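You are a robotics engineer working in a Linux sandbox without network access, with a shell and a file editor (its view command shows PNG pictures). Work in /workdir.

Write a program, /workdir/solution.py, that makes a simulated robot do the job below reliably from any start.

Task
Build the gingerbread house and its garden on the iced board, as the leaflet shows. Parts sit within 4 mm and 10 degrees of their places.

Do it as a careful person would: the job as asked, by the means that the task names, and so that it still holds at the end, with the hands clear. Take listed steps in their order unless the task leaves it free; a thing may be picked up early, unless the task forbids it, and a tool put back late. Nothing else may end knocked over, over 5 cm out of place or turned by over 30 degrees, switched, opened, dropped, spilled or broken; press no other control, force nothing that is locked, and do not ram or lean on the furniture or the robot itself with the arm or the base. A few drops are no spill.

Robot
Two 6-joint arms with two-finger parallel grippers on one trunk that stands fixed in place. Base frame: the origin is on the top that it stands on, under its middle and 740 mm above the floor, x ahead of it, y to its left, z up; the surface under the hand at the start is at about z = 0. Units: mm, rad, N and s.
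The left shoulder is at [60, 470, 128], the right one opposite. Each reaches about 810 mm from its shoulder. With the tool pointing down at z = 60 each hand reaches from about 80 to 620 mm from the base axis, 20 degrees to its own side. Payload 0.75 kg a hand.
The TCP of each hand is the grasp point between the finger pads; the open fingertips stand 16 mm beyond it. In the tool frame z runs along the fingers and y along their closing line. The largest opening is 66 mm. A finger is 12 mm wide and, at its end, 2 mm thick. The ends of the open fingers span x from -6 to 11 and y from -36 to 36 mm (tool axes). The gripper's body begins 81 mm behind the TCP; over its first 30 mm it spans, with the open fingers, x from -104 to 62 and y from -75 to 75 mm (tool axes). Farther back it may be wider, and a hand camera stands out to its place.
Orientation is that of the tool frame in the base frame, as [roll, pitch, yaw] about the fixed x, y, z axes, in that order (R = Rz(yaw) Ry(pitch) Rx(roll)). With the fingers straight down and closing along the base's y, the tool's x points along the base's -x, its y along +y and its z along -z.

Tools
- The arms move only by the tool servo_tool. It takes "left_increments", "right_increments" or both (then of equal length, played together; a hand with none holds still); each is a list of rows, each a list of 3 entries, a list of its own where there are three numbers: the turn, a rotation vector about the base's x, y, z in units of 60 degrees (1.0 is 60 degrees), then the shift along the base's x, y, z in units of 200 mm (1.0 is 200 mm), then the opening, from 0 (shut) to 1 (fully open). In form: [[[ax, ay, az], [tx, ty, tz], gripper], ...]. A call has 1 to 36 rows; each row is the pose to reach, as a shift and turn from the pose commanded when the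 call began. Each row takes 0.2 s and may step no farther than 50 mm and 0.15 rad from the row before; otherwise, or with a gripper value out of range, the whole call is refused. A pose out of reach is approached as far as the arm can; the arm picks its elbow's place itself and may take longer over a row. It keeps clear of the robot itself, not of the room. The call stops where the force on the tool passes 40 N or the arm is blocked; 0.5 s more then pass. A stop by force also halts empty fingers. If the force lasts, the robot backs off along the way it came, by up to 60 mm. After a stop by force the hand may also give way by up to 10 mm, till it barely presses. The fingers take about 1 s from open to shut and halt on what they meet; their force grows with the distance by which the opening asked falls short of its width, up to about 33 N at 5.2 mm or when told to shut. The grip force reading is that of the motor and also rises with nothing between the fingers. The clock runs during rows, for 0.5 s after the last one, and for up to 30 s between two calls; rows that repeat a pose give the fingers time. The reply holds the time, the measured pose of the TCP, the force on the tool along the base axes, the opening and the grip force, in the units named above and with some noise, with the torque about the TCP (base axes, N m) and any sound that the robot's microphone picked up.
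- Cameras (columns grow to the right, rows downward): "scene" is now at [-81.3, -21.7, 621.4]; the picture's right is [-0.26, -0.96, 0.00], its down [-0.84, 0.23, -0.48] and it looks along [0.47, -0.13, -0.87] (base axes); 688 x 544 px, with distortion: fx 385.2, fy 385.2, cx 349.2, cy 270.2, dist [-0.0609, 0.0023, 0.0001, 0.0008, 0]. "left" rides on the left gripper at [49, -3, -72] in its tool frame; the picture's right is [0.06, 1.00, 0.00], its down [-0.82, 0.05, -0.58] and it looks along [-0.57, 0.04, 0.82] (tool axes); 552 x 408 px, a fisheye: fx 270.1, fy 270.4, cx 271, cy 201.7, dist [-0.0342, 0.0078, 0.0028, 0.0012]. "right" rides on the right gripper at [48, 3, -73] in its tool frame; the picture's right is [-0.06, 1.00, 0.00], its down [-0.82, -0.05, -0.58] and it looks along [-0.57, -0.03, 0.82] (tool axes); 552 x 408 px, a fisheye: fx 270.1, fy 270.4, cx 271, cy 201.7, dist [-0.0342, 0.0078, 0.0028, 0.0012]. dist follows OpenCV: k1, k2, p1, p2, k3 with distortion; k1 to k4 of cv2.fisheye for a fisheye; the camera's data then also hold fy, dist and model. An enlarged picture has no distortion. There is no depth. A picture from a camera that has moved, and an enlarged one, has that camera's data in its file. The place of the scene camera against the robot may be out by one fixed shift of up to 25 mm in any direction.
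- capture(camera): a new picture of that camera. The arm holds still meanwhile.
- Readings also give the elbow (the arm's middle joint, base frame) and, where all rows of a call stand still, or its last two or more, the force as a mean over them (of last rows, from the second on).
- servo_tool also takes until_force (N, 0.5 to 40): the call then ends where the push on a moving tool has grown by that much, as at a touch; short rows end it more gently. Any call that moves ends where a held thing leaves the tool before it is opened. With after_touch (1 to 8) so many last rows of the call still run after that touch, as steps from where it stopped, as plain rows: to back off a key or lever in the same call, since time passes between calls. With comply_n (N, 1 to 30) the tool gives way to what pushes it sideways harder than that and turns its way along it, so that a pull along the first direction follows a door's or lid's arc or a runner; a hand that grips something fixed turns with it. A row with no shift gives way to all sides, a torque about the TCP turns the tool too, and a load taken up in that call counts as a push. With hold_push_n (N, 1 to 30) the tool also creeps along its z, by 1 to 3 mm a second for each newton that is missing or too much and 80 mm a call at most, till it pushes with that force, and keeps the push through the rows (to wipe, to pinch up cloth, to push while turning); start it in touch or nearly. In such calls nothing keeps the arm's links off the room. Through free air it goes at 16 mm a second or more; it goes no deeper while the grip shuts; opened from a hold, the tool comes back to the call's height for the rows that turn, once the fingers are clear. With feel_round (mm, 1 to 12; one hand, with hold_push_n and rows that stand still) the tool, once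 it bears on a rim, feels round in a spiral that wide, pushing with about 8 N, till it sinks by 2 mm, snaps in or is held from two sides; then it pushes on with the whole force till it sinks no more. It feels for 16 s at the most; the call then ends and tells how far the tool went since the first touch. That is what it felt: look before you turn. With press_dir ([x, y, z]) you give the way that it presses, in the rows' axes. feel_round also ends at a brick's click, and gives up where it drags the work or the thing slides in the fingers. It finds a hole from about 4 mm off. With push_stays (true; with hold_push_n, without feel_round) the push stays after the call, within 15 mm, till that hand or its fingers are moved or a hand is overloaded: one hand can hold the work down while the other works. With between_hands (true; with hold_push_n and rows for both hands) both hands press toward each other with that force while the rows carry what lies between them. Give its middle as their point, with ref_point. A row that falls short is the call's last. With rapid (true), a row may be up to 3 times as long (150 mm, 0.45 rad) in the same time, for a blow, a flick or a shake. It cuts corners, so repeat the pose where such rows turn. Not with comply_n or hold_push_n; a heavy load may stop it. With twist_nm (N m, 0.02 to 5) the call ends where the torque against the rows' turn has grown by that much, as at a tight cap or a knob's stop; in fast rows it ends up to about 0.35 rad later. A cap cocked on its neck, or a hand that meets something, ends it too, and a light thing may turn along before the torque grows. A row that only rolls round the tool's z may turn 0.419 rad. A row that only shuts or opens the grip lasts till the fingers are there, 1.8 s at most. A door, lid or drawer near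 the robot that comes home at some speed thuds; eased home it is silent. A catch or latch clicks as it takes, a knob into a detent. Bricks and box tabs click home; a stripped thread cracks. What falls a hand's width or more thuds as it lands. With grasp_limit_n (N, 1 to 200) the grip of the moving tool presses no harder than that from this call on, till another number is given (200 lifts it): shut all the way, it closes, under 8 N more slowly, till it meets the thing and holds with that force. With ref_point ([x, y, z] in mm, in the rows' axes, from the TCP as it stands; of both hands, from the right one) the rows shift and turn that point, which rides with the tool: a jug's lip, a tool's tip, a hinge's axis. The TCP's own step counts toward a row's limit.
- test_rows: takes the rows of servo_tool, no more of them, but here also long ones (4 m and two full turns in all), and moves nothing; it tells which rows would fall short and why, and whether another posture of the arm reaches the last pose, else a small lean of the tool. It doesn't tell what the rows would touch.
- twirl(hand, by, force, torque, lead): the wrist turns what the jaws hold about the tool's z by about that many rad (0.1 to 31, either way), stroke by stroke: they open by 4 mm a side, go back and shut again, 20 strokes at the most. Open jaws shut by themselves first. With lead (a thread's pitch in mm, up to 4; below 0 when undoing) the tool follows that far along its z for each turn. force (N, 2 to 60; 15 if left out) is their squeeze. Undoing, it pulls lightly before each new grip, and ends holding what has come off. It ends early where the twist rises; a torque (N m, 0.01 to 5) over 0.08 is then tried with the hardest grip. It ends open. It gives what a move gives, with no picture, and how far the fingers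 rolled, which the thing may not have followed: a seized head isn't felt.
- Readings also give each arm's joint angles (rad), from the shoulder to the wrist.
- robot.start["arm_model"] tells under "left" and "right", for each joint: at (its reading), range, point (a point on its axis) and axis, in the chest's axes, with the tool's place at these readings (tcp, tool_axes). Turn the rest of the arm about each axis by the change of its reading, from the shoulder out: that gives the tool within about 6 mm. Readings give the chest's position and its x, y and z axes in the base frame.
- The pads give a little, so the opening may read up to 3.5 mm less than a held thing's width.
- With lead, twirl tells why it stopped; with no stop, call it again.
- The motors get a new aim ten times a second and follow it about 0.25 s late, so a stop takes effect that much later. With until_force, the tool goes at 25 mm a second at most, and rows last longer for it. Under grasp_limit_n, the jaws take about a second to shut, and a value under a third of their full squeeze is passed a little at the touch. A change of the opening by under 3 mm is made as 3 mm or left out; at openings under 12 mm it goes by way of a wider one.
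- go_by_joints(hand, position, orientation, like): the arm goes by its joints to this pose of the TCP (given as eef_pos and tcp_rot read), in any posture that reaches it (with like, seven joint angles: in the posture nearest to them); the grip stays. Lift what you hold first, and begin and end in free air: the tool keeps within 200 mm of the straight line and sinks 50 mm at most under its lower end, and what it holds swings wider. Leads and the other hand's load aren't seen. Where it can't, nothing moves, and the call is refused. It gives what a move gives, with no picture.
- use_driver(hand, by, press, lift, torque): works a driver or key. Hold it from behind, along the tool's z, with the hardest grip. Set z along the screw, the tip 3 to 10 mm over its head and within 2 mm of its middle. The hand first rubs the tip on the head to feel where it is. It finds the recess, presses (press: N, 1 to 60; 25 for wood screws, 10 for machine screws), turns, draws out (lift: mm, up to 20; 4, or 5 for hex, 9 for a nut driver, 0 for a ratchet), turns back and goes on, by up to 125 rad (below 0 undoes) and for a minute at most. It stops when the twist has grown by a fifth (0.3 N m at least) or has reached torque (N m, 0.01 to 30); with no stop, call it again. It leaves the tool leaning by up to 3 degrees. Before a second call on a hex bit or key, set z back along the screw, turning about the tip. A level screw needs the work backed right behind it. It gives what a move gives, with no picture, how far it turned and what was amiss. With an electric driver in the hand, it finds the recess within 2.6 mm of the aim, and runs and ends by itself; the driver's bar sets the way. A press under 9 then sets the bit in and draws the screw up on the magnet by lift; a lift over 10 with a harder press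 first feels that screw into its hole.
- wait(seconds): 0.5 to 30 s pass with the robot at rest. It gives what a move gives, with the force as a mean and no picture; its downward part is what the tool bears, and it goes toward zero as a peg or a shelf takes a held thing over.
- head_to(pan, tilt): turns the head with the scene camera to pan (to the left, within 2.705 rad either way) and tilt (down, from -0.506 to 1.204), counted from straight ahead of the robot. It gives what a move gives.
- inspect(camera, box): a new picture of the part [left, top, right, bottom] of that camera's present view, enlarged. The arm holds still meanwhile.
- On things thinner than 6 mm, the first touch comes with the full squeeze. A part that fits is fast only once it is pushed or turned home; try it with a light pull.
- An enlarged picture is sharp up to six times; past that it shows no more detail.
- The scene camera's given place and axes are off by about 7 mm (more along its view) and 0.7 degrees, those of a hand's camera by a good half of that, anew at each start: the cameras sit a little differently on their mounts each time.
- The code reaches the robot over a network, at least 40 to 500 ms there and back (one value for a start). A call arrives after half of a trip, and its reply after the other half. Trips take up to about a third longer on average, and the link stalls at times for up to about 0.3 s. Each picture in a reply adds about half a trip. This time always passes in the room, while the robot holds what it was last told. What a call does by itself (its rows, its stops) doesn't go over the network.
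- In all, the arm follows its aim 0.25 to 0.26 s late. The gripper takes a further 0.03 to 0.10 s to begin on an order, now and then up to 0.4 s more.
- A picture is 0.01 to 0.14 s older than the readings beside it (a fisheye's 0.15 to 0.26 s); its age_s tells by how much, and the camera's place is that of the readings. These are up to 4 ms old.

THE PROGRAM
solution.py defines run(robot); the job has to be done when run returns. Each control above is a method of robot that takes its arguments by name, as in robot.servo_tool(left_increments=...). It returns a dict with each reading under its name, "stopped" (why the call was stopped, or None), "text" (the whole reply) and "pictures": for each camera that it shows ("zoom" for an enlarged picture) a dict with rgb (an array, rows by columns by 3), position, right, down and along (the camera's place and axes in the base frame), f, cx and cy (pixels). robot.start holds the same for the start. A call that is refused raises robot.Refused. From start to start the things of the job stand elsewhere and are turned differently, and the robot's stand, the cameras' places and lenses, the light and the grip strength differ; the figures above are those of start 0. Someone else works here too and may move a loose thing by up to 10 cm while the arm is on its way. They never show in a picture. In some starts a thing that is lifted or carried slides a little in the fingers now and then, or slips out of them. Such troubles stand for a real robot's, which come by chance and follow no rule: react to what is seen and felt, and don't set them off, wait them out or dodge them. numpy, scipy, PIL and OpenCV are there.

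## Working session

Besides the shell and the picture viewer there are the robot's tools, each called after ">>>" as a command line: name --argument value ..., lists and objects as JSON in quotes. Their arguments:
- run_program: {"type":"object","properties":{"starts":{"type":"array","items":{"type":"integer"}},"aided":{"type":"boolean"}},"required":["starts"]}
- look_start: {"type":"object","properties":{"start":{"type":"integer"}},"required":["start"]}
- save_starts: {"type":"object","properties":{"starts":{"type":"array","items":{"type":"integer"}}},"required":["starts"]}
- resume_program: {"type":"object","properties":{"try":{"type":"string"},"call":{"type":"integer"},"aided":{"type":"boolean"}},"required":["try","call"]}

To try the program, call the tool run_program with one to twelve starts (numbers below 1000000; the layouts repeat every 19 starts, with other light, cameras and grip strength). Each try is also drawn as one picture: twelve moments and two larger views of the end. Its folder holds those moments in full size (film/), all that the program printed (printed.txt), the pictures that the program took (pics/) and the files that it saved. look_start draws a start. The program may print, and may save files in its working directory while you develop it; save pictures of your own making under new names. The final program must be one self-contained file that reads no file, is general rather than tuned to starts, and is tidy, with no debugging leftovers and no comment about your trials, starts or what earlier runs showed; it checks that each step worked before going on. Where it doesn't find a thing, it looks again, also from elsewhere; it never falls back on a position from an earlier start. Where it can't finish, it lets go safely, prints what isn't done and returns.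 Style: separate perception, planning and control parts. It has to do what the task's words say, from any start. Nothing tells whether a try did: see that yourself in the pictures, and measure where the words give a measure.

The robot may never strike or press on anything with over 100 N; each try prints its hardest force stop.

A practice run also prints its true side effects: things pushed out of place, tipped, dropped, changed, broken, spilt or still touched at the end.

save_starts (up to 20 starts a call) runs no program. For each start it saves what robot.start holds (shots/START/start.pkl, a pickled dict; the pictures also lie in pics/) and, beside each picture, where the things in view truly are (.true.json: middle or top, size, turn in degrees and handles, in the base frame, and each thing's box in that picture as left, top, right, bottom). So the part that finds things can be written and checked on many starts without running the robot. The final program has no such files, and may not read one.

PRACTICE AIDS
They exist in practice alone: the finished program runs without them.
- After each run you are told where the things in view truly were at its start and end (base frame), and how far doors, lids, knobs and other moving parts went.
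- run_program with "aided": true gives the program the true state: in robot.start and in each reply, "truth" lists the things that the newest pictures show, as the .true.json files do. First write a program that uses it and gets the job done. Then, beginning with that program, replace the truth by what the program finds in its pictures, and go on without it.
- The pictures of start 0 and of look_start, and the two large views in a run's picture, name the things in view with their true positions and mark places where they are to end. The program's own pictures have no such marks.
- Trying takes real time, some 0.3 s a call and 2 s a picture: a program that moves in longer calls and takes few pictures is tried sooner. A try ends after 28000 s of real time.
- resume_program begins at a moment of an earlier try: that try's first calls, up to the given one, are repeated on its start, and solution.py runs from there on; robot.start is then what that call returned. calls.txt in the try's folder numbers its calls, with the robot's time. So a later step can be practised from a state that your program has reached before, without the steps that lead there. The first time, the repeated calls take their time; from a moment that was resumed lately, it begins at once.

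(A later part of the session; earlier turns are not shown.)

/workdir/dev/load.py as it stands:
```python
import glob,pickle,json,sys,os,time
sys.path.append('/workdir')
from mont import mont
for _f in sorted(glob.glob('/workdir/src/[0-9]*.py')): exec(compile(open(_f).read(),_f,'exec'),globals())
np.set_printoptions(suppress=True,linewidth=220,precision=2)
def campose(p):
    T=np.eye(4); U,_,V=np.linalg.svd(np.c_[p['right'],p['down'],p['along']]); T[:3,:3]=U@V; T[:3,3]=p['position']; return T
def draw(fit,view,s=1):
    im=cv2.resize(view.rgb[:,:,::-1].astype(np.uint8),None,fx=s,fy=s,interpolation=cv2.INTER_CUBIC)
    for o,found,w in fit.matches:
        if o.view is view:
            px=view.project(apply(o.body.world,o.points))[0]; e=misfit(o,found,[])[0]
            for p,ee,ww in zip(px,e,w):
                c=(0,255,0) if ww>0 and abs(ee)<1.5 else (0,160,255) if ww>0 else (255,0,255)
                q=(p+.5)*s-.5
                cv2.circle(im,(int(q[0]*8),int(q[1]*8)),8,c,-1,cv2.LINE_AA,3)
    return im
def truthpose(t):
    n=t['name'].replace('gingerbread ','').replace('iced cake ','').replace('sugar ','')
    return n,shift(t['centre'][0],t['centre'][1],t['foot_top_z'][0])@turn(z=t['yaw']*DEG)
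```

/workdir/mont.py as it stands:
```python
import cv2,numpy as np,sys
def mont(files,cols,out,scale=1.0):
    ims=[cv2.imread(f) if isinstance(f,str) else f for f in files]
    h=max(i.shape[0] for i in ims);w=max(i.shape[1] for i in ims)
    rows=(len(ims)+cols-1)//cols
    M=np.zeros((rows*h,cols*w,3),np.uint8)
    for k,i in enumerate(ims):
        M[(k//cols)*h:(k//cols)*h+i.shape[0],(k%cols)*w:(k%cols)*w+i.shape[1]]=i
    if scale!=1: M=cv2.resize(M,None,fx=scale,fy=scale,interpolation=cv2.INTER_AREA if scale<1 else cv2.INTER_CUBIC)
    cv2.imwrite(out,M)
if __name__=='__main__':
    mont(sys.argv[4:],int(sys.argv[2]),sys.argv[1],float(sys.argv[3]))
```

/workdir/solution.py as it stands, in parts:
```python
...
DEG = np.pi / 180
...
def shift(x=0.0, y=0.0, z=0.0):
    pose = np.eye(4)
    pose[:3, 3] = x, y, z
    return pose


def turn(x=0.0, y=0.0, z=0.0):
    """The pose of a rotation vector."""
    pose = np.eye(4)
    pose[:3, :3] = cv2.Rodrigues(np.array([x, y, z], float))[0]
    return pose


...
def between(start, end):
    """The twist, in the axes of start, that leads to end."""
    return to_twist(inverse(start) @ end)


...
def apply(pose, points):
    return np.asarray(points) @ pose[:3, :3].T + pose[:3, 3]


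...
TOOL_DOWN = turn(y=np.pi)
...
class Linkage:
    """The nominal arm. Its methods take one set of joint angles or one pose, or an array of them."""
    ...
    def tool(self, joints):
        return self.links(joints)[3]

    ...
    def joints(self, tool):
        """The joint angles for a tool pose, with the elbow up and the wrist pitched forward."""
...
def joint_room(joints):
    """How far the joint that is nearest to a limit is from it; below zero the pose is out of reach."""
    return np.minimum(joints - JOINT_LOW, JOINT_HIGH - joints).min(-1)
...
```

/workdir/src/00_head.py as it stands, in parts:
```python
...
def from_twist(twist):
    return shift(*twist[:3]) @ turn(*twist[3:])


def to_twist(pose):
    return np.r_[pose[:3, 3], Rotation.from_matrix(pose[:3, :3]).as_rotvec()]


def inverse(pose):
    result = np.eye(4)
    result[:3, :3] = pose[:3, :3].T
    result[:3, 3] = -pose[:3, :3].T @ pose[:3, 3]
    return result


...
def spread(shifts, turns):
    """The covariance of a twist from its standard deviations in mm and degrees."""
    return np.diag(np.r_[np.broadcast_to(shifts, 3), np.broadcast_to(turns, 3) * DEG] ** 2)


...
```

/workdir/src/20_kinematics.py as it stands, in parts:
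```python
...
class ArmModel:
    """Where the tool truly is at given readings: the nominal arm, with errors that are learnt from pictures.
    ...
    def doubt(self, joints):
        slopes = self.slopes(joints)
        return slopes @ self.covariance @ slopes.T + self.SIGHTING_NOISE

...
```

View /workdir/v/a.png

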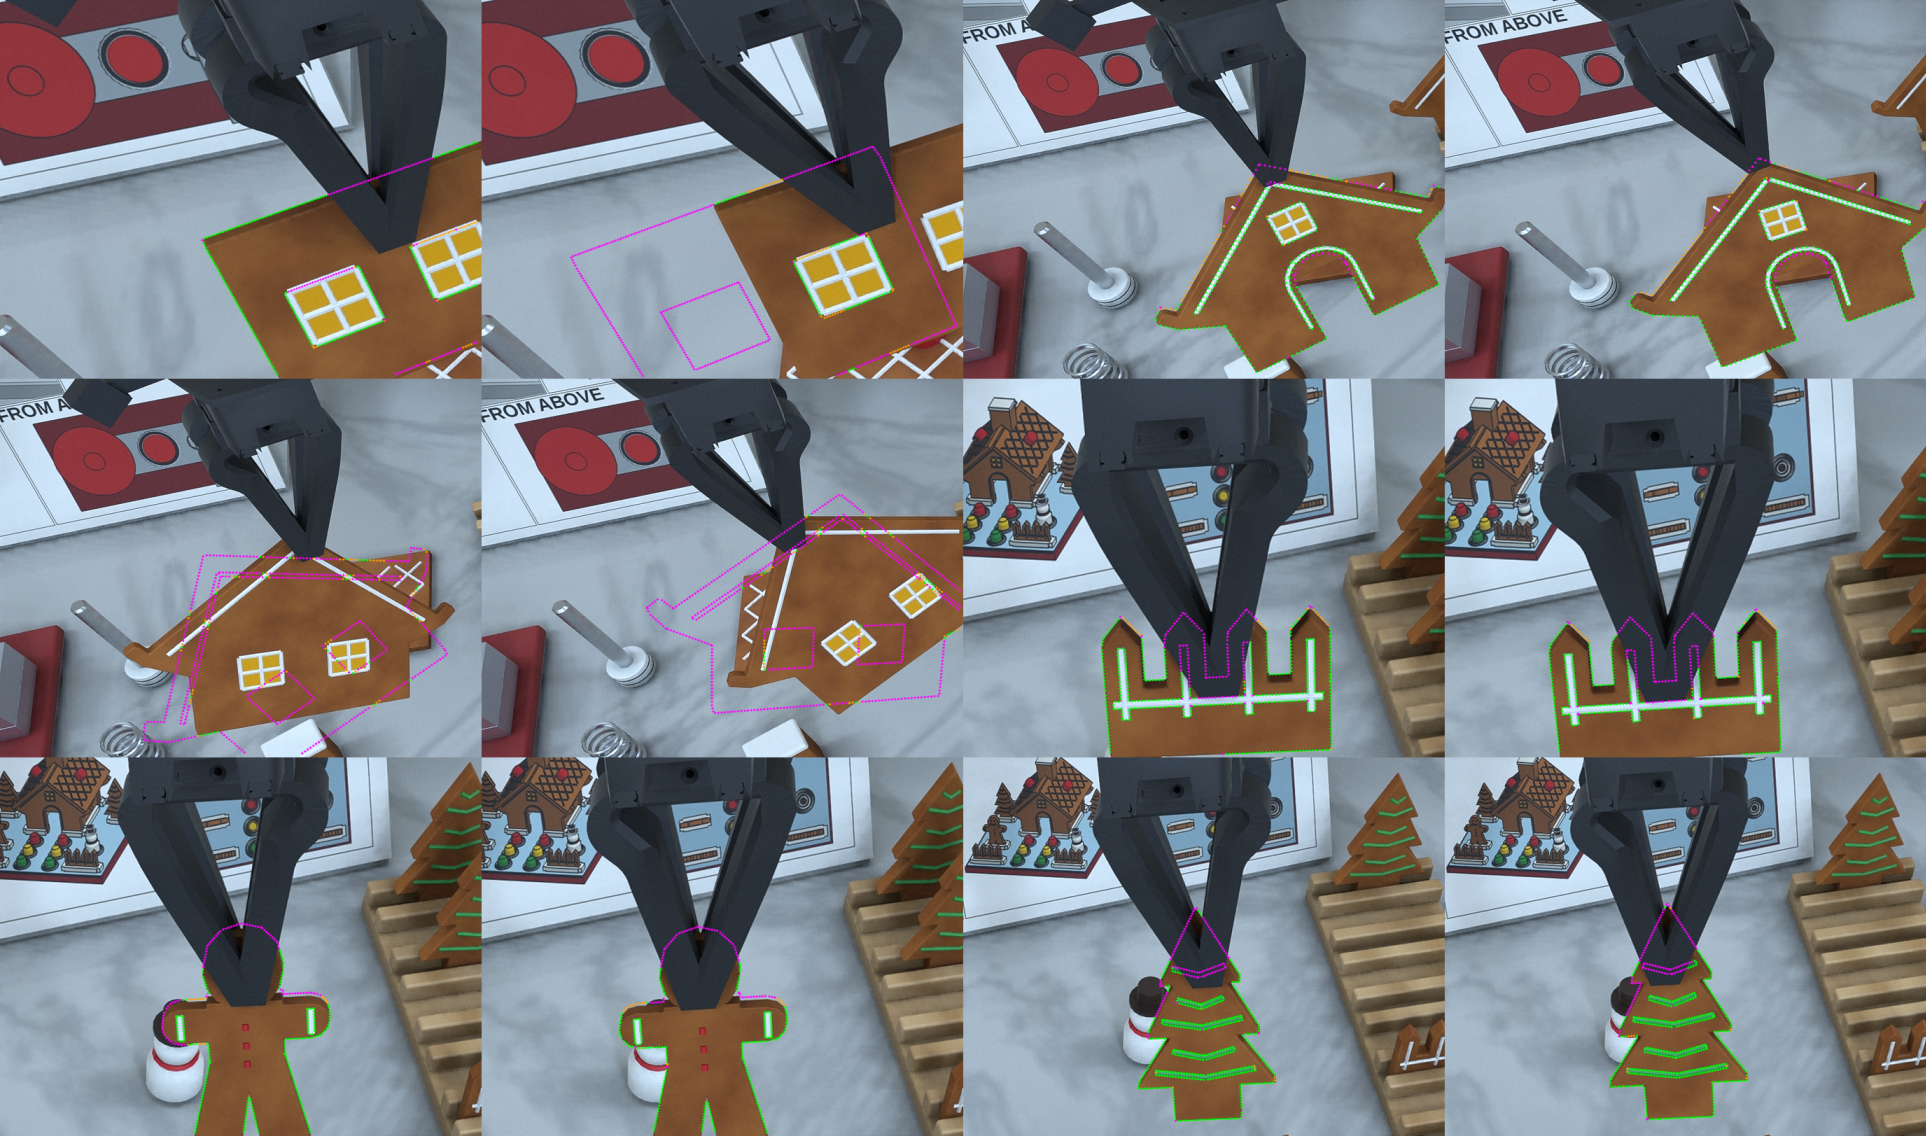

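View /workdir/v/b.png

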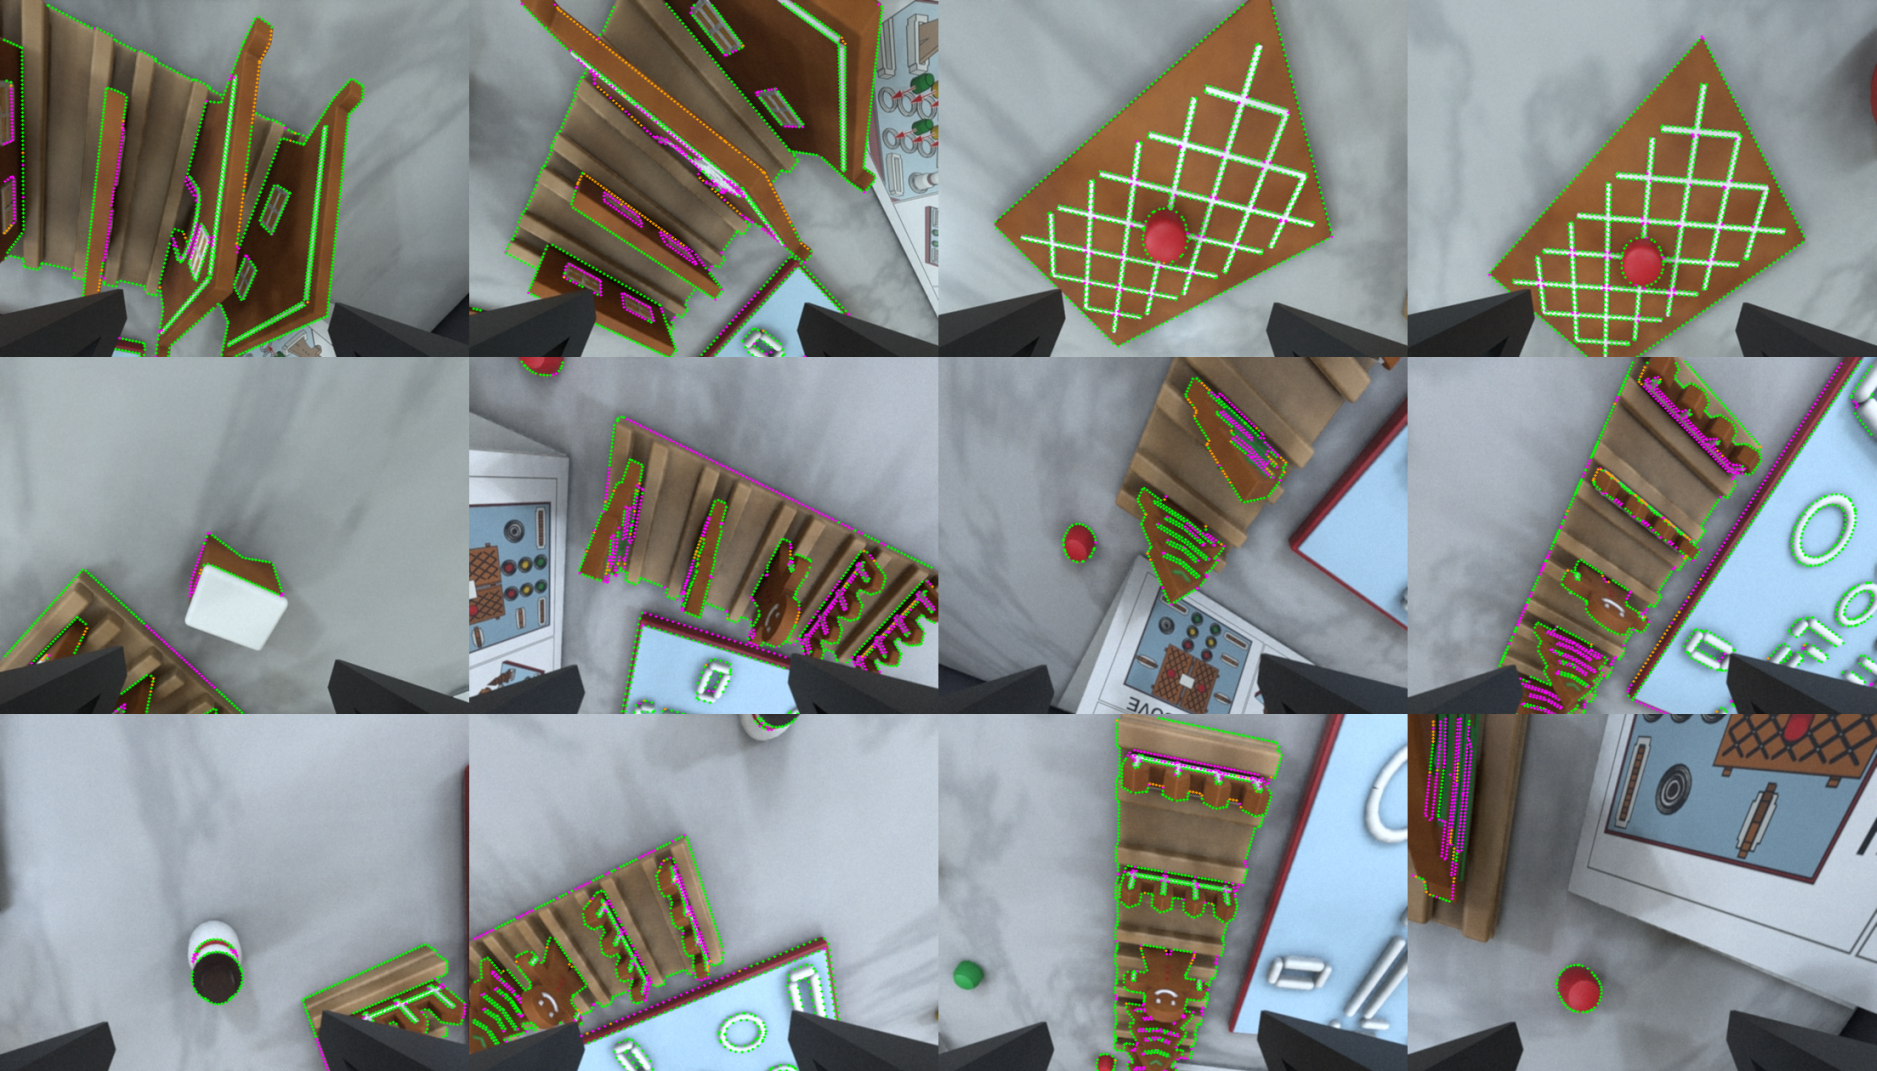

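```bash
cd /workdir; cat > src/60_control.py <<'EOF'


# ======================================================================================================================
# Control
# ======================================================================================================================

FULL_OPENING = 66.0
READING_SIGNS = {"left": 1, "right": -1}


class Friction:
    """How far each joint rests from its command: a band, set by the joint's load, that is tuned from the readings."""

    MIDDLES = np.array([[0, 2.5, 6.5, 0, -1.0, 0.3], [0, 30.0, 0, 4.0, 7.0, 0]]) / 1000
    HALF_WIDTHS = np.array([[2.6, 9.0, 9.0, 2.3, 4.6, 3.2], [0, 15.0, 0, 0, 0, 0]]) / 1000
    LASTING, LOCAL, NOISE = np.array([1.0, 1.5]) / 1000, np.array([2.5, 1.5]) / 1000, 0.0008

    def __init__(self, linkage):
        self.linkage = linkage
        self.tuning = np.zeros((6, 4))
        self.doubt = np.tile(np.diag(np.r_[self.LASTING, self.LOCAL] ** 2), (6, 1, 1))

    def lag(self, joints, ways):
        """Reading minus command after a move in these directions; a way of 0 gives the middle of the band."""
        loads, tuning = self.linkage.loads(joints), self.tuning[:, :2] + self.tuning[:, 2:]
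        middle = self.MIDDLES[0] + self.MIDDLES[1] * loads + tuning[:, 0]
        half_width = self.HALF_WIDTHS[0] + self.HALF_WIDTHS[1] * np.abs(loads) + tuning[:, 1]
        return middle - ways * np.maximum(half_width, 0)

    def forget(self, distance):
        """What was tuned for one posture fades on the way to another."""
        keep = np.r_[1, 1, [np.exp(-distance / 0.5)] * 2]
        self.tuning *= keep
        self.doubt = self.doubt * np.outer(keep, keep) + np.diag((1 - keep ** 2) * np.r_[0, 0, self.LOCAL] ** 2)

    def learn(self, ways, errors):
        for joint in np.flatnonzero(ways):
            slope = np.array([1, -ways[joint]] * 2)
            gain = self.doubt[joint] @ slope / (slope @ self.doubt[joint] @ slope + self.NOISE ** 2)
            self.tuning[joint] += gain * np.clip(errors[joint], -0.012, 0.012)
            self.doubt[joint] -= np.outer(gain, slope @ self.doubt[joint])
EOF
cat > dev/probe2.py <<'EOF'
import pickle,time
LOG=[]
class A2:
    def __init__(s,robot,h):
        s.r=robot; s.h=h; s.lk=Linkage([60,470*READING_SIGNS[h],128]); s.fr=Friction(s.lk); s.g=1.; s.take(robot.start); s.anchor()
    def take(s,r):
        T=shift(*r[s.h+'_eef_pos']); T[:3,:3]=Rotation.from_euler('xyz',r[s.h+'_tcp_rot']).as_matrix(); s.q=s.lk.joints(T); s.last=r
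    def anchor(s):
        s.aim=s.q-s.fr.lag(s.q,np.zeros(6)); T=s.lk.tool(s.aim)
        s.take(s.r.go_by_joints(hand=s.h,position=T[:3,3].tolist(),orientation=Rotation.from_matrix(T[:3,:3]).as_euler('xyz').tolist()))
    def rows(s,Q):
        T0=s.lk.tool(s.aim)
        return [[(Rotation.from_matrix(T[:3,:3]@T0[:3,:3].T).as_rotvec()/(60*DEG)).tolist(),((T[:3,3]-T0[:3,3])/200).tolist(),s.g] for T in s.lk.tool(np.array(Q))]
    def line(s,a,b,step=25,turn=.1):
        A=s.lk.tool(np.linspace(a,b,21)); d=np.array([between(x,y) for x,y in zip(A,A[1:])])
        n=int(20*max(np.linalg.norm(d[:,:3],axis=1).max()/step,np.linalg.norm(d[:,3:],axis=1).max()/turn))+1
        return np.linspace(a,b,n+1)[1:]
    def follow(s,path,tag,hold=0):
        q0=s.q; a0=s.aim; s.fr.forget(np.abs(path[-1]-s.q)[:5].max()+.3*abs(path[-1]-s.q)[5])
        held=s.q.copy(); cmd=s.aim.copy(); ways=np.zeros(6); C=[]
        for q in path:
            mv=np.abs(q-held)>.0009; w=np.where(mv,np.sign(q-held),ways)
            if not C: 
                pre=np.where(mv,cmd+.8*(held-s.fr.lag(held,w)-cmd),cmd)
                if np.abs(pre-cmd).max()>.006 and len(path)>1: C.append(pre)
            ways=w; held=np.where(mv,q,held); cmd=np.where(ways!=0,held-s.fr.lag(q,ways),cmd); C.append(cmd)
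        C=np.concatenate([s.line(a,b,48,.145) for a,b in zip([s.aim]+C,C)]+[[cmd]]*hold)
        for i in range(0,len(C),30):
            rows=s.rows(C[i:i+30]); s.aim=C[i:i+30][-1]; r=s.r.servo_tool(**{s.h+'_increments':rows}); s.take(r)
            if 'out of reach' in r['text'] or r['stopped']: print('short',s.h,tag); s.anchor(); return False
        s.fr.learn(ways,s.q-held)
        LOG.append(('move',s.h,tag,q0,a0,path[-1],ways,s.aim,s.q,r[s.h+'_contact_force'])); return True
    def go(s,T,tag='go',step=35,hold=0): return s.follow(s.line(s.q,s.lk.joints(T),step),tag,hold)
    def test(s,q,tag,n=10):
        Q=np.linspace(s.aim,q,n+1)[1:]
        try: t=s.r.test_rows(**{s.h+'_increments':s.rows(Q)})['text']
        except s.r.Refused as e: t='refused '+str(e)
        LOG.append(('test',s.h,tag,s.aim,Q,t,s.other.aim,s.other.q)); return t
def run(robot):
    L,R=A2(robot,'left'),A2(robot,'right'); L.other,R.other=R,L
    try: main(robot,L,R)
    finally: pickle.dump(LOG,open('log.pkl','wb'))
def rpose(rng,P,tilt):
    return shift(*P)@turn(z=rng.uniform(-np.pi,np.pi))@turn(y=rng.uniform(0,tilt))@turn(z=rng.uniform(-np.pi,np.pi))@TOOL_DOWN
def main(robot,L,R):
    rng=np.random.default_rng(2)
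    L.go(shift(300,400,250)@TOOL_DOWN); R.go(shift(300,-450,250)@TOOL_DOWN)
    for a,sg in((L,1),(R,-1)):
        n=0
        while n<14:
            T=rpose(rng,[rng.uniform(230,450),sg*rng.uniform(-80,250),rng.uniform(170,200)],.9)
            if min(joint_room(a.lk.joints(T)),joint_room(a.lk.joints(shift(z=50)@T)))<.02 or apply(T,[0,0,-200])[0]<200: continue
            n+=1; hold=n%2
            if not a.go(shift(z=50)@T,'far',hold=hold): continue
            a.go(shift(z=20)@T,'down30',12,hold)
            for k in range(3): a.go(shift(z=20-k)@T,f'fix{k}',12,hold)
            T=shift(*rng.normal(0,1.5,2))@T
            for k in range(2): a.go(shift(z=17-k)@T,f'side{k}',12,hold)
            a.go(shift(z=6)@T,'down10',5,hold); a.go(T,'down6',3,hold)
            a.go(shift(z=30)@T,'up30',8,hold)
        a.go(shift(300,sg*420,250)@TOOL_DOWN)
    for a,sg,N in((L,1,260),(R,-1,60)):
        a.go(shift(300,sg*250,220)@TOOL_DOWN); n=0
        while n<N:
            T=rpose(rng,[rng.uniform(0,200),sg*rng.uniform(-100,160),rng.choice([15,15,60,rng.uniform(15,250)])],1.1); q=a.lk.joints(T)
            if joint_room(q)<.02: continue
            n+=1; a.test(q,'mast',12)
        n=0
        while n<N//2:
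            d=rng.uniform(-1.8,1.8); r=rng.uniform(60,300)
            T=rpose(rng,[60+r*np.cos(d),sg*470+r*np.sin(d),rng.choice([15,60,rng.uniform(15,250)])],1.1); q=a.lk.joints(T)
            if joint_room(q)<-.15: continue
            n+=1; a.test(q,'self',12)
        a.go(shift(300,sg*420,250)@TOOL_DOWN)
    for k in range(6):
        TR=shift(330,-30,200)@turn(x=rng.uniform(.3,1.1))@turn(z=np.pi/2*(1,-1)[k%2])@TOOL_DOWN
        R.g=(.1,.4)[k%3==0]; L.g=.3
        R.go(TR); L.go(shift(320,250,220)@turn(x=-.6)@TOOL_DOWN); n=0
        while n<50:
            T=shift(330+rng.choice([0,rng.normal(0,40)]),-30+rng.uniform(0,60),200+rng.uniform(-40,20))@turn(x=-rng.uniform(0,1.5))@turn(z=np.pi/2*rng.choice([1,-1])+rng.choice([0,rng.normal(0,.7)]))@TOOL_DOWN; q=L.lk.joints(T)
            if joint_room(q)<.02: continue
            n+=1; L.test(q,'hands',12)
        L.go(shift(300,400,250)@TOOL_DOWN)
    print('done',robot.start.keys())
EOF
cat src/00* src/20* src/60* dev/probe2.py > solution.py; python3 -c "import solution"
```

```text
(no output)
```

>>> run_program --starts '[14]'

```text
start 14: the program ran to its end; ended at 728 s after 1104 calls; force stops 0; side effects: none; picture: runs/008_start14/film.png
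truly, at the start (base frame, mm): iced cake board middle [313.0, -98.0, 11.0], turned -87.0 degrees; window gable middle [452.0, 150.0, 62.0], turned -84.0 degrees; door gable middle [410.0, 145.0, 62.0], turned -84.0 degrees; gingerbread wall middle [327.0, 136.0, 40.0], turned -84.0 degrees; gingerbread wall middle [368.0, 141.0, 40.0], turned -84.0 degrees; gingerbread roof middle [205.0, 157.0, 10.0], turned 109.0 degrees; gingerbread roof middle [199.0, 307.0, 10.0], turned -177.0 degrees; gingerbread chimney middle [345.0, 245.0, 20.0], turned -146.0 degrees; gingerbread tree middle [410.0, -285.0, 50.0], turned -90.0 degrees; gingerbread tree middle [452.0, -285.0, 50.0], turned -90.0 degrees; gingerbread man middle [368.0, -285.0, 44.0], turned -90.0 degrees; sugar snowman middle [220.0, -350.0, 24.0], turned 44.0 degrees; gingerbread fence middle [284.0, -285.0, 29.0], turned -90.0 degrees; gingerbread fence middle [326.0, -285.0, 29.0], turned -90.0 degrees; red gumdrop middle [109.0, -21.0, 9.0], turned -95.0 degrees; red gumdrop middle [502.0, -328.0, 9.0], turned 136.0 degrees
truly, at the end (base frame, mm): iced cake board middle [313.0, -98.0, 11.0], turned -87.0 degrees; window gable middle [452.0, 150.0, 62.0], turned -84.0 degrees; door gable middle [410.0, 145.0, 62.0], turned -84.0 degrees; gingerbread wall middle [327.0, 136.0, 40.0], turned -84.0 degrees; gingerbread wall middle [368.0, 141.0, 40.0], turned -84.0 degrees; gingerbread roof middle [205.0, 157.0, 10.0], turned 109.0 degrees; gingerbread roof middle [199.0, 307.0, 10.0], turned -177.0 degrees; gingerbread chimney middle [345.0, 245.0, 20.0], turned -146.0 degrees; gingerbread tree middle [410.0, -285.0, 50.0], turned -90.0 degrees; gingerbread tree middle [452.0, -285.0, 50.0],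 turned -90.0 degrees; gingerbread man middle [368.0, -285.0, 44.0], turned -90.0 degrees; sugar snowman middle [220.0, -350.0, 24.0], turned 44.0 degrees; gingerbread fence middle [284.0, -285.0, 29.0], turned -90.0 degrees; gingerbread fence middle [326.0, -285.0, 29.0], turned -90.0 degrees; red gumdrop middle [109.0, -21.0, 9.0], turned -95.0 degrees; red gumdrop middle [502.0, -328.0, 9.0], turned 136.0 degrees
done dict_keys(['stopped', 'text', 'time_s', 'left_eef_pos', 'left_tcp_rot', 'left_contact_force', 'left_wrist_torque', 'left_grip_width', 'left_finger_force', 'left_joint angles', 'left_elbow', 'right_eef_pos', 'right_tcp_rot', 'right_contact_force', 'right_wrist_torque', 'right_grip_width', 'right_finger_force', 'right_joint angles', 'right_elbow', 'chest position', 'chest axes', 'head pan, tilt', 'pictures', 'arm_model'])
```

```bash
cd /workdir/dev; cat > an2.py <<'EOF'
from load import *
import re,collections
LK={'left':Linkage([60,470,128]),'right':Linkage([60,-470,128])}
L=pickle.load(open('../runs/008_start14/log.pkl','rb'))
M=[x for x in L if x[0]=='move']
for tag in ('far','down30','fix0','fix1','fix2','side0','side1','down10','down6','up30'):
  for hold in (0,1):
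    S=[x for x in M if x[2]==tag][1-hold::2]
    E=np.array([LK[x[1]].tool(x[8])[:3,3]-LK[x[1]].tool(x[5])[:3,3] for x in S]); J=np.array([x[8]-x[5] for x in S])*1000
    print(f'{tag:7s}',hold,len(S),'xyz rms',np.sqrt((E**2).mean(0)),'max xy %.1f'%np.hypot(E[:,0],E[:,1]).max(),'joint rms',np.sqrt((J**2).mean(0)))
for x in M[13:35]: print(x[2],'want',(x[5]-x[3])*1000,'cmd',(x[7]-x[4])*1000,'got',(x[8]-x[3])*1000)
T=[x for x in L if x[0]=='test']
print(collections.Counter((x[2],re.sub(r'[-\d.]+','#',x[5])[:95]) for x in T))
EOF
python3 an2.py
```

```text
far     0 14 xyz rms [0.62 0.61 0.93] max xy 1.5 joint rms [1.13 2.81 4.74 4.54 3.6  4.13]
far     1 14 xyz rms [0.42 0.76 0.55] max xy 1.9 joint rms [1.81 2.26 3.93 3.04 3.25 3.33]
down30  0 14 xyz rms [0.54 0.45 0.74] max xy 1.1 joint rms [1.55 1.57 3.19 2.18 3.04 3.6 ]
down30  1 14 xyz rms [0.43 0.56 0.71] max xy 1.2 joint rms [1.31 3.27 6.45 2.58 4.72 3.98]
fix0    0 14 xyz rms [0.62 0.46 1.08] max xy 1.4 joint rms [1.57 1.79 3.04 2.21 3.23 3.14]
fix0    1 14 xyz rms [0.43 0.42 1.57] max xy 1.0 joint rms [1.36 2.08 4.35 2.41 3.79 3.68]
fix1    0 14 xyz rms [0.65 0.34 1.17] max xy 1.4 joint rms [1.2  2.36 3.7  2.95 3.32 3.58]
fix1    1 14 xyz rms [0.51 0.27 1.39] max xy 1.4 joint rms [1.64 3.25 3.95 5.4  4.26 6.89]
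fix2    0 14 xyz rms [0.48 0.83 1.28] max xy 1.9 joint rms [0.84 1.62 4.79 2.21 3.94 3.29]
fix2    1 14 xyz rms [0.47 0.45 1.03] max xy 1.2 joint rms [1.07 2.43 2.33 2.66 3.04 3.64]
side0   0 14 xyz rms [0.62 0.65 0.76] max xy 1.5 joint rms [1.46 2.99 5.01 2.58 3.63 3.82]
side0   1 14 xyz rms [0.44 0.49 0.59] max xy 1.2 joint rms [1.62 2.16 3.91 3.92 3.05 5.38]
side1   0 14 xyz rms [0.47 0.57 0.85] max xy 1.4 joint rms [2.36 2.31 3.55 4.06 2.9  5.54]
side1   1 14 xyz rms [0.4  0.28 0.9 ] max xy 0.9 joint rms [0.93 1.76 3.09 2.77 2.93 3.13]
down10  0 14 xyz rms [0.49 0.42 0.63] max xy 1.0 joint rms [1.25 1.68 2.64 2.57 2.84 2.79]
down10  1 14 xyz rms [0.5  0.55 1.41] max xy 1.6 joint rms [1.76 2.02 4.76 3.09 3.61 4.29]
down6   0 14 xyz rms [0.45 0.4  0.97] max xy 1.3 joint rms [2.03 2.13 4.49 2.88 4.35 3.85]
down6   1 14 xyz rms [0.44 0.41 0.76] max xy 1.0 joint rms [1.07 1.85 2.29 2.47 3.05 2.91]
up30    0 14 xyz rms [0.91 0.49 0.71] max xy 2.0 joint rms [1.5  2.67 5.42 2.25 4.61 3.13]
up30    1 14 xyz rms [0.58 0.44 1.29] max xy 1.2 joint rms [1.78 2.46 4.05 2.85 3.53 3.26]
down30 want [  0.01  -5.44 107.09  -2.87 -94.42  32.03] cmd [   0.     -4.66  106.3    -8.28 -105.37   38.27] got [  1.75  -5.79 106.22  -3.97 -93.35  31.33]
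fix0 want [-1.73  0.35  0.86  1.11 -1.07  0.7 ] cmd [-4.31  0.    0.    5.51 -1.    0.  ] got [ 0.54 -0.62  3.5  -0.2  -2.54  1.48]
fix1 want [-2.27  1.09  0.54  1.14 -1.65  0.32] cmd [-2.11 35.83  0.    0.93 -2.37  0.  ] got [-5.55  0.18 -0.59  5.67 -2.47  1.35]
fix2 want [ 3.28  1.03  4.3  -4.69 -2.28  0.06] cmd [ 6.44  0.96  7.04 -5.91 -2.79  0.  ] got [ 2.51  0.34  8.98 -2.43 -8.79  2.91]
side0 want [ 3.43  3.29 -4.83 -2.66  5.08  0.51] cmd [  3.31   2.95 -14.31  -1.7   10.16   0.  ] got [ 1.4   2.19 -0.7   0.4   3.11 -1.73]
side1 want [ 2.03  1.24 -0.99 -3.23 -1.14  3.34] cmd [  1.05   0.63  -0.65  -1.55 -12.15   7.31] got [ 1.12  2.8  -5.93 -1.85  1.9  -1.24]
down10 want [  0.9    0.49  35.58  -3.26 -33.88  15.54] cmd [  0.26   0.    46.12  -2.25 -32.35  13.74] got [  3.53   0.82  31.5   -5.11 -28.12  14.38]
down6 want [ -2.62   1.41  21.79   0.57 -24.12   7.74] cmd [ -6.33   2.68  20.59   0.   -22.29   7.27] got [ -3.72  -0.62  25.59  -0.25 -28.03  11.02]
up30 want [  1.1   -2.76 -97.49   6.04  96.88 -36.2 ] cmd [   4.8   -39.84 -109.26   10.73  107.7   -42.74] got [  0.11  -3.45 -96.21   5.43  99.14 -40.24]
far want [  41.7   -47.21   78.29  443.85 -329.18 1585.73] cmd [  40.75  -46.29   92.17  445.05 -340.61 1588.62] got [  42.59  -45.58   76.78  442.22 -326.36 1585.86]
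down30 want [  -0.88    6.22   91.64    7.47 -100.17  -12.57] cmd [  0.    41.68  91.31   7.12 -99.56 -18.56] got [   1.32    4.77   94.19    5.4  -104.96   -7.45]
fix0 want [-2.2   1.45 -2.55  2.07  4.78 -5.12] cmd [ -5.     1.34 -13.92   1.7   13.76  -4.72] got [-1.3   2.75 -1.22  0.1   5.97 -3.99]
fix1 want [-0.9  -0.88  1.48  2.19 -4.39 -1.56] cmd [  0.     0.    14.56   1.24 -13.03  -1.02] got [-1.05  0.98 -0.15  3.64 -5.48 -4.86]
fix2 want [ 0.15 -1.43  4.42 -1.23 -2.12  2.86] cmd [  0.   -35.6    3.74  -7.6   -2.6   10.36] got [-0.57 -0.73  4.97 -4.65 -2.81  7.07]
side0 want [ -8.05  -1.73   4.17   7.73  -1.94 -14.79] cmd [ -9.56  -1.55   4.48  11.47  -2.38 -19.98] got [ -9.38  -2.86   5.37   9.65  -2.42 -14.07]
side1 want [ 1.34  1.59  1.56 -1.68 -2.72 -1.18] cmd [ 5.26 36.84  2.15 -4.14 -2.97 -0.84] got [ 1.67  0.94  1.28 -2.83 -2.3  -5.56]
down10 want [ -0.33   5.8   27.27   3.62 -32.32  -0.22] cmd [  0.     5.51  27.15   5.69 -32.22   0.  ] got [  0.54   5.81  25.02   5.83 -29.41  -0.2 ]
down6 want [ -0.87   3.57  17.86  -0.63 -21.96  -2.87] cmd [  0.     3.54  17.08   0.   -21.01  -5.42] got [ -0.62   4.78  16.4    3.02 -20.69  -6.29]
up30 want [ -0.25 -15.42 -80.99 -10.82  94.68  17.09] cmd [  0.   -50.18 -95.88  -9.66 105.01  20.2 ] got [  1.25 -15.92 -81.07 -14.23  97.76  21.54]
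far want [ -117.81  -540.17   503.61  -183.97  -133.25 -4067.99] cmd [ -120.63  -525.13   516.53  -189.51  -140.28 -4068.22] got [ -116.64  -538.39   503.42  -189.36  -133.8  -4062.77]
down30 want [  -1.17    9.63   92.17   -0.82 -102.55    4.57] cmd [  -0.92   35.56   92.12    0.   -102.66   13.63] got [ -3.13  11.93  87.99  -0.68 -98.74   8.39]
fix0 want [ 1.95 -2.3   4.18 -0.14 -3.81 -3.83] cmd [  5.81 -26.02   3.47   0.    -3.17  -8.49] got [  0.98  -1.61   8.36   4.19  -8.21 -11.52]
Counter({('hands', 'every row is in reach'): 273, ('mast', 'every row is in reach'): 71, ('self', 'every row is in reach'): 61, ('mast', "left hand would fall short: row #, #, # (row #: the arm would meet the robot's body; short by #"): 36, ('mast', "left hand would fall short: row #, #, #, #, # (row #: the arm would meet the robot's body; shor"): 33, ('mast', "left hand would fall short: row #, #, #, # (row #: the arm would meet the robot's body; short b"): 33, ('mast', "left hand would fall short: row # (row #: the arm would meet the robot's body; short by # mm an"): 26, ('mast', "left hand would fall short: row #, # (row #: the arm would meet the robot's body; short by # mm"): 24, ('mast', "left hand would fall short: row #, #, #, #, #, # (row #: the arm would meet the robot's body; s"): 24, ('self', "left hand would fall short: row #, #, # (row #: the arm would meet the robot's body; short by #"): 20, ('self', "left hand would fall short: row # (row #: the arm would meet the robot's body; short by # mm an"): 15, ('self', "left hand would fall short: row #, # (row #: the arm would meet the robot's body; short by # mm"): 14, ('hands', 'left hand would fall short: row # (row #: the arm would meet the other arm; short by # mm and #'): 14, ('mast', "right hand would fall short: row #, #,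 # (row #: the arm would meet the robot's body; short by "): 11, ('mast', "right hand would fall short: row #, #, #, # (row #: the arm would meet the robot's body; short "): 10, ('mast', "left hand would fall short: row #, #, #, #, #, #, # (row #: the arm would meet the robot's body"): 9, ('self', "left hand would fall short: row #, #, #, #, # (row #: the arm would meet the robot's body; shor"): 9, ('mast', "right hand would fall short: row #, #, #, #, # (row #: the arm would meet the robot's body; sho"): 9, ('mast', "right hand would fall short: row #, # (row #: the arm would meet the robot's body; short by # m"): 9, ('mast', 'left hand would fall short: row #, #, # (row #: joint # at its end (# is at the shoulder); shor'): 8, ('hands', 'left hand would fall short: row #, # (row #: the arm would meet the other arm; short by # mm an'): 7, ('self', "left hand would fall short: row #, #, #, # (row #: the arm would meet the robot's body; short b"): 6, ('self', "left hand would fall short: row #, #, #, #, #, # (row #: the arm would meet the robot's body; s"): 6, ('self', "left hand would fall short: row #, #, #, #, #, #, #, #, # (row #: the arm would meet the robot'"): 4, ('self', 'left hand would fall short: row #, #, # (row #: joint # at its end (# is at the shoulder); shor'): 4, ('hands', 'left hand would fall short: row #, # (row #: joint # at its end (# is at the shoulder); short b'): 4, ('mast', 'left hand would fall short: row #, # (row #: joint # at its end (# is at the shoulder); short b'): 3, ('self', 'left hand would fall short: row #, # (row #: joint # at its end (# is at the shoulder); short b'): 3, ('mast', "right hand would fall short: row #, #, #, #, #, #, # (row #: the arm would meet the robot's bod"): 3, ('mast', "right hand would fall short: row #, #, #, #,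 #, # (row #: the arm would meet the robot's body; "): 3, ('self', "right hand would fall short: row #, #, # (row #: the arm would meet the robot's body; short by "): 3, ('mast', 'left hand would fall short: row #, #, #, #, # (row #: joint # at its end (# is at the shoulder)'): 2, ('mast', 'right hand would fall short: row #, # (row #: joint # at its end (# is at the shoulder); short '): 2, ('self', "right hand would fall short: row #, #, #, #, # (row #: the arm would meet the robot's body; sho"): 2, ('self', "right hand would fall short: row #, # (row #: the arm would meet the robot's body; short by # m"): 2, ('self', 'right hand would fall short: row # (row #: joint # at its end (# is at the shoulder); short by '): 2, ('mast', 'left hand would fall short: row #, #, #, # (row #: joint # at its end (# is at the shoulder); s'): 1, ('self', 'left hand would fall short: row # (row #: joint # at its end (# is at the shoulder); short by #'): 1, ('self', 'left hand would fall short: row #, #, #, #, # (row #: joint # at its end (# is at the shoulder)'): 1, ('self', 'left hand would fall short: row #, #, #, # (row #: joint # at its end (# is at the shoulder); s'): 1, ('mast', 'right hand would fall short: row #, #, # (row #: joint # at its end (# is at the shoulder); sho'): 1, ('mast', "right hand would fall short: row # (row #: the arm would meet the robot's body; short by # mm a"): 1, ('mast', 'right hand would fall short: row #, #, #, # (row #: joint # at its end (# is at the shoulder); '): 1, ('self', 'right hand would fall short: row #, #, #, #, #, #, #, #, # (row #: the arm would meet the robot'): 1, ('self', "right hand would fall short: row #, #, #, #, #, # (row #: the arm would meet the robot's body; "): 1, ('self', 'right hand would fall short: row #, #, # (row #: joint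 # at its end (# is at the shoulder); sho'): 1, ('self', "right hand would fall short: row # (row #: the arm would meet the robot's body; short by # mm a"): 1, ('self', "right hand would fall short: row #, #, #, # (row #: the arm would meet the robot's body; short "): 1, ('self', 'right hand would fall short: row #, # (row #: joint # at its end (# is at the shoulder); short '): 1, ('hands', 'left hand would fall short: row #, #, # (row #: the arm would meet the other arm; short by # mm'): 1, ('hands', 'left hand would fall short: row # (row #: joint # at its end (# is at the shoulder); short by #'): 1})
```

```bash
cd /workdir/dev; cat > t2.py <<'EOF'
from load import *
D,H=pickle.load(open('armdata.pkl','rb')); HE=pickle.load(open('handeye.pkl','rb'))
for f in ('007_start14','007_start4'):
  for h,sg in (('left',1),('right',-1)):
    S=[d for d in D if d['f']==f and d['h']==h]
    he=from_twist(np.mean([to_twist(inverse(d['tool'])@d['given']) for d in S],0))
    for key in ('q','qr','cam','cmd'):
        A=ArmModel([60,470*sg,128])
        Q=[d[key] if key in('q','qr') else A.linkage.joints(d['given']@inverse(he)) if key=='cam' else (d['q']+d['qr'])/2 for d in S]
        for d,q in zip(S,Q): A.learn(q,d['cam']@inverse(HE[f,h]),spread(.1,.03))
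        e=np.array([between(A.tool(q),d['cam']@inverse(HE[f,h])) for d,q in zip(S,Q)])
        print(f,h,key,e.std(0)*[1,1,1,57.3,57.3,57.3])
print(np.array([d['qr'] for d in S[:8]])/(2*np.pi/4096))
from survey import rpose
L=pickle.load(open('../runs/007_start4/log.pkl','rb'))
for x in L[60:75]:
    if 'left_eef_pos' in x[2]: print(x[0],x[2]['right_eef_pos'],x[2]['right_tcp_rot'],x[2]['right_joint angles'])
    elif x[0]=='inspect': print(x[0],x[2]['text'][:300],list(x[2]))
EOF
python3 t2.py
```

```text
007_start14 left q [0.21 0.16 0.13 0.09 0.08 0.05]
007_start14 left qr [0.38 0.27 0.28 0.1  0.07 0.05]
007_start14 left cam [0.26 0.17 0.19 0.09 0.08 0.03]
007_start14 left cmd [0.27 0.17 0.16 0.09 0.07 0.04]
007_start14 right q [0.24 0.21 0.2  0.09 0.12 0.04]
007_start14 right qr [0.28 0.32 0.25 0.09 0.13 0.05]
007_start14 right cam [0.3  0.26 0.35 0.09 0.13 0.04]
007_start14 right cmd [0.24 0.24 0.19 0.08 0.12 0.04]
007_start4 left q [0.22 0.16 0.13 0.08 0.07 0.04]
007_start4 left qr [0.29 0.25 0.34 0.07 0.09 0.06]
007_start4 left cam [0.2  0.16 0.16 0.06 0.07 0.02]
007_start4 left cmd [0.22 0.17 0.21 0.07 0.08 0.04]
007_start4 right q [0.21 0.18 0.16 0.08 0.09 0.03]
007_start4 right qr [0.35 0.3  0.36 0.09 0.09 0.05]
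007_start4 right cam [0.22 0.19 0.22 0.07 0.09 0.03]
007_start4 right cmd [0.25 0.21 0.21 0.08 0.09 0.03]
[[ 584.75  419.82  556.07   -3.26 1073.03 -771.2 ]
 [ 650.59  496.09  603.01  121.91  871.59 1161.68]
 [ 650.59  496.09  418.52  120.6  1038.47 1190.37]
 [ 503.92  438.08  668.85  181.88  876.15 -256.2 ]
 [ 704.05  297.27  889.84  -58.02  746.42  453.72]
 [ 705.35  297.27  790.75  -56.06  871.59  445.9 ]
 [ 605.61  499.35  404.83   31.94 1012.4  1462.21]
 [ 550.85  364.41  796.62  118.65  654.51 1498.71]]
servo_tool [300.3, -450.0, 245.6] [-3.138, -0.016, -3.141] [0.084, -0.377, 0.0, 1.894, -0.002, 1.642, 0.084]
inspect 1.36 times; it has an f, cx and cy of its own ['stopped', 'text', '1.36 times; it has an f, cx and cy of its own', 'truth', 'pictures']
servo_tool [300.3, -450.0, 245.7] [-3.138, -0.016, -3.141] [0.084, -0.377, 0.0, 1.894, -0.002, 1.642, 0.084]
inspect 1.36 times; it has an f, cx and cy of its own ['stopped', 'text', '1.36 times; it has an f, cx and cy of its own', 'truth', 'pictures']
servo_tool [300.2, -450.0, 245.7] [-3.138, -0.016, -3.141] [0.084, -0.377, 0.0, 1.894, -0.002, 1.642, 0.084]
servo_tool [300.3, -450.0, 245.7] [-3.138, -0.016, -3.141] [0.084, -0.377, 0.0, 1.894, -0.002, 1.642, 0.084]
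servo_tool [300.3, -450.0, 245.7] [-3.138, -0.016, -3.141] [0.084, -0.377, 0.0, 1.894, -0.002, 1.642, 0.084]
inspect 1.36 times; it has an f, cx and cy of its own ['stopped', 'text', '1.36 times; it has an f, cx and cy of its own', 'truth', 'pictures']
servo_tool [300.3, -450.0, 245.7] [-3.138, -0.016, -3.141] [0.084, -0.377, 0.0, 1.894, -0.002, 1.642, 0.084]
servo_tool [300.3, -450.0, 245.8] [-3.138, -0.014, -3.142] [0.084, -0.379, 0.0, 1.894, -0.002, 1.642, 0.084]
servo_tool [300.3, -450.0, 245.8] [-3.138, -0.014, -3.142] [0.084, -0.379, 0.0, 1.894, -0.002, 1.642, 0.084]
inspect 1.36 times; it has an f, cx and cy of its own ['stopped', 'text', '1.36 times; it has an f, cx and cy of its own', 'truth', 'pictures']
servo_tool [300.3, -450.1, 245.8] [-3.138, -0.014, -3.142] [0.084, -0.379, 0.0, 1.894, -0.002, 1.642, 0.084]
inspect 1.36 times; it has an f, cx and cy of its own ['stopped', 'text', '1.36 times; it has an f, cx and cy of its own', 'truth', 'pictures']
servo_tool [300.2, -450.1, 245.9] [-3.138, -0.014, -3.142] [0.084, -0.379, 0.0, 1.894, -0.002, 1.642, 0.084]
```

```bash
cd /workdir/dev; cat > t2.py <<'EOF'
from survey import *
from scipy.optimize import least_squares
import load
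SG={'left':np.array([-1,1,1,-1,1,-1]),'right':np.ones(6)}
X={'left':[],'right':[]}
for f in ('007_start4','007_start14'):
  L=pickle.load(open(f'../runs/{f}/log.pkl','rb'))
  for x in L:
    if x[0]=='servo_tool':
        for h in X:
            if h+'_increments' in x[1]: X[h].append((np.delete(x[2][h+'_joint angles'],2)*SG[h],rpose(x[2],h)))
  st=L[0][2]; del L
print(st['arm_model']['right'])
for h,sg in (('left',1),('right',-1)):
    Q=np.array([a for a,b in X[h]]); T=np.array([b for a,b in X[h]])
    def res(x):
        load.UPPER_ARM=np.array([x[3],0,x[4]]); load.FOREARM=x[5]; load.TOOL=x[6]
        F=Linkage(x[:3]).tool(Q)
        return (F[:,:3,3]-T[:,:3,3]).ravel()
    r=least_squares(res,[60,470*sg,128,60,300,300,200]); print(h,len(Q),r.x,r.fun.reshape(-1,3).std(0))
    F=Linkage([0,0,0]).tool(Q); e=np.array([between(a,b)[3:] for a,b in zip(F,T)])*1000; print(e.mean(0),e.std(0))
EOF
python3 t2.py
```

```text
{'at': [-0.02182, -0.19268, 0.0, 1.38911, -0.00279, 1.95425, -0.02199], 'range': [[-3.05433, 3.05433], [-1.81514, 1.22173], [0.0, 0.0], [0.03491, 3.10669], [-3.05433, 3.05433], [-1.8326, 2.19911], [-3.05433, 3.05433]], 'point': [[60.0, -470.0, -48.0], [60.0, -470.0, 0.0], [60.0, -470.0, 0.0], [61.0, -470.0, 305.9], [247.1, -474.1, 379.0], [340.1, -476.1, 415.6], [339.2, -476.4, 310.9]], 'axis': [[0.0, 0.0, 1.0], [0.0218, 0.9998, 0.0], [0.0, 0.0, 0.0], [0.0218, 0.9998, 0.0], [0.9305, -0.0203, 0.3657], [0.0228, 0.9997, -0.0026], [-0.0092, -0.0024, -1.0]], 'slides': [False, False, False, False, False, False, False], 'tcp': [338.4, -476.6, 215.9], 'tool_axes': [[-1.0, 0.0017, 0.0084], [0.0017, 1.0, -0.0024], [-0.0084, -0.0024, -1.0]]}
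left 209 [ 59.91 470.13 128.1   59.75 299.92 300.06 199.63] [0.29 0.24 0.35]
[-0.05 -0.87 -0.82] [0.9  0.96 1.03]
right 250 [  60.   -469.92  128.16   59.54  299.97  299.94  199.84] [0.26 0.24 0.33]
[-0.07 -0.87  0.7 ] [1.01 0.96 1.01]
```

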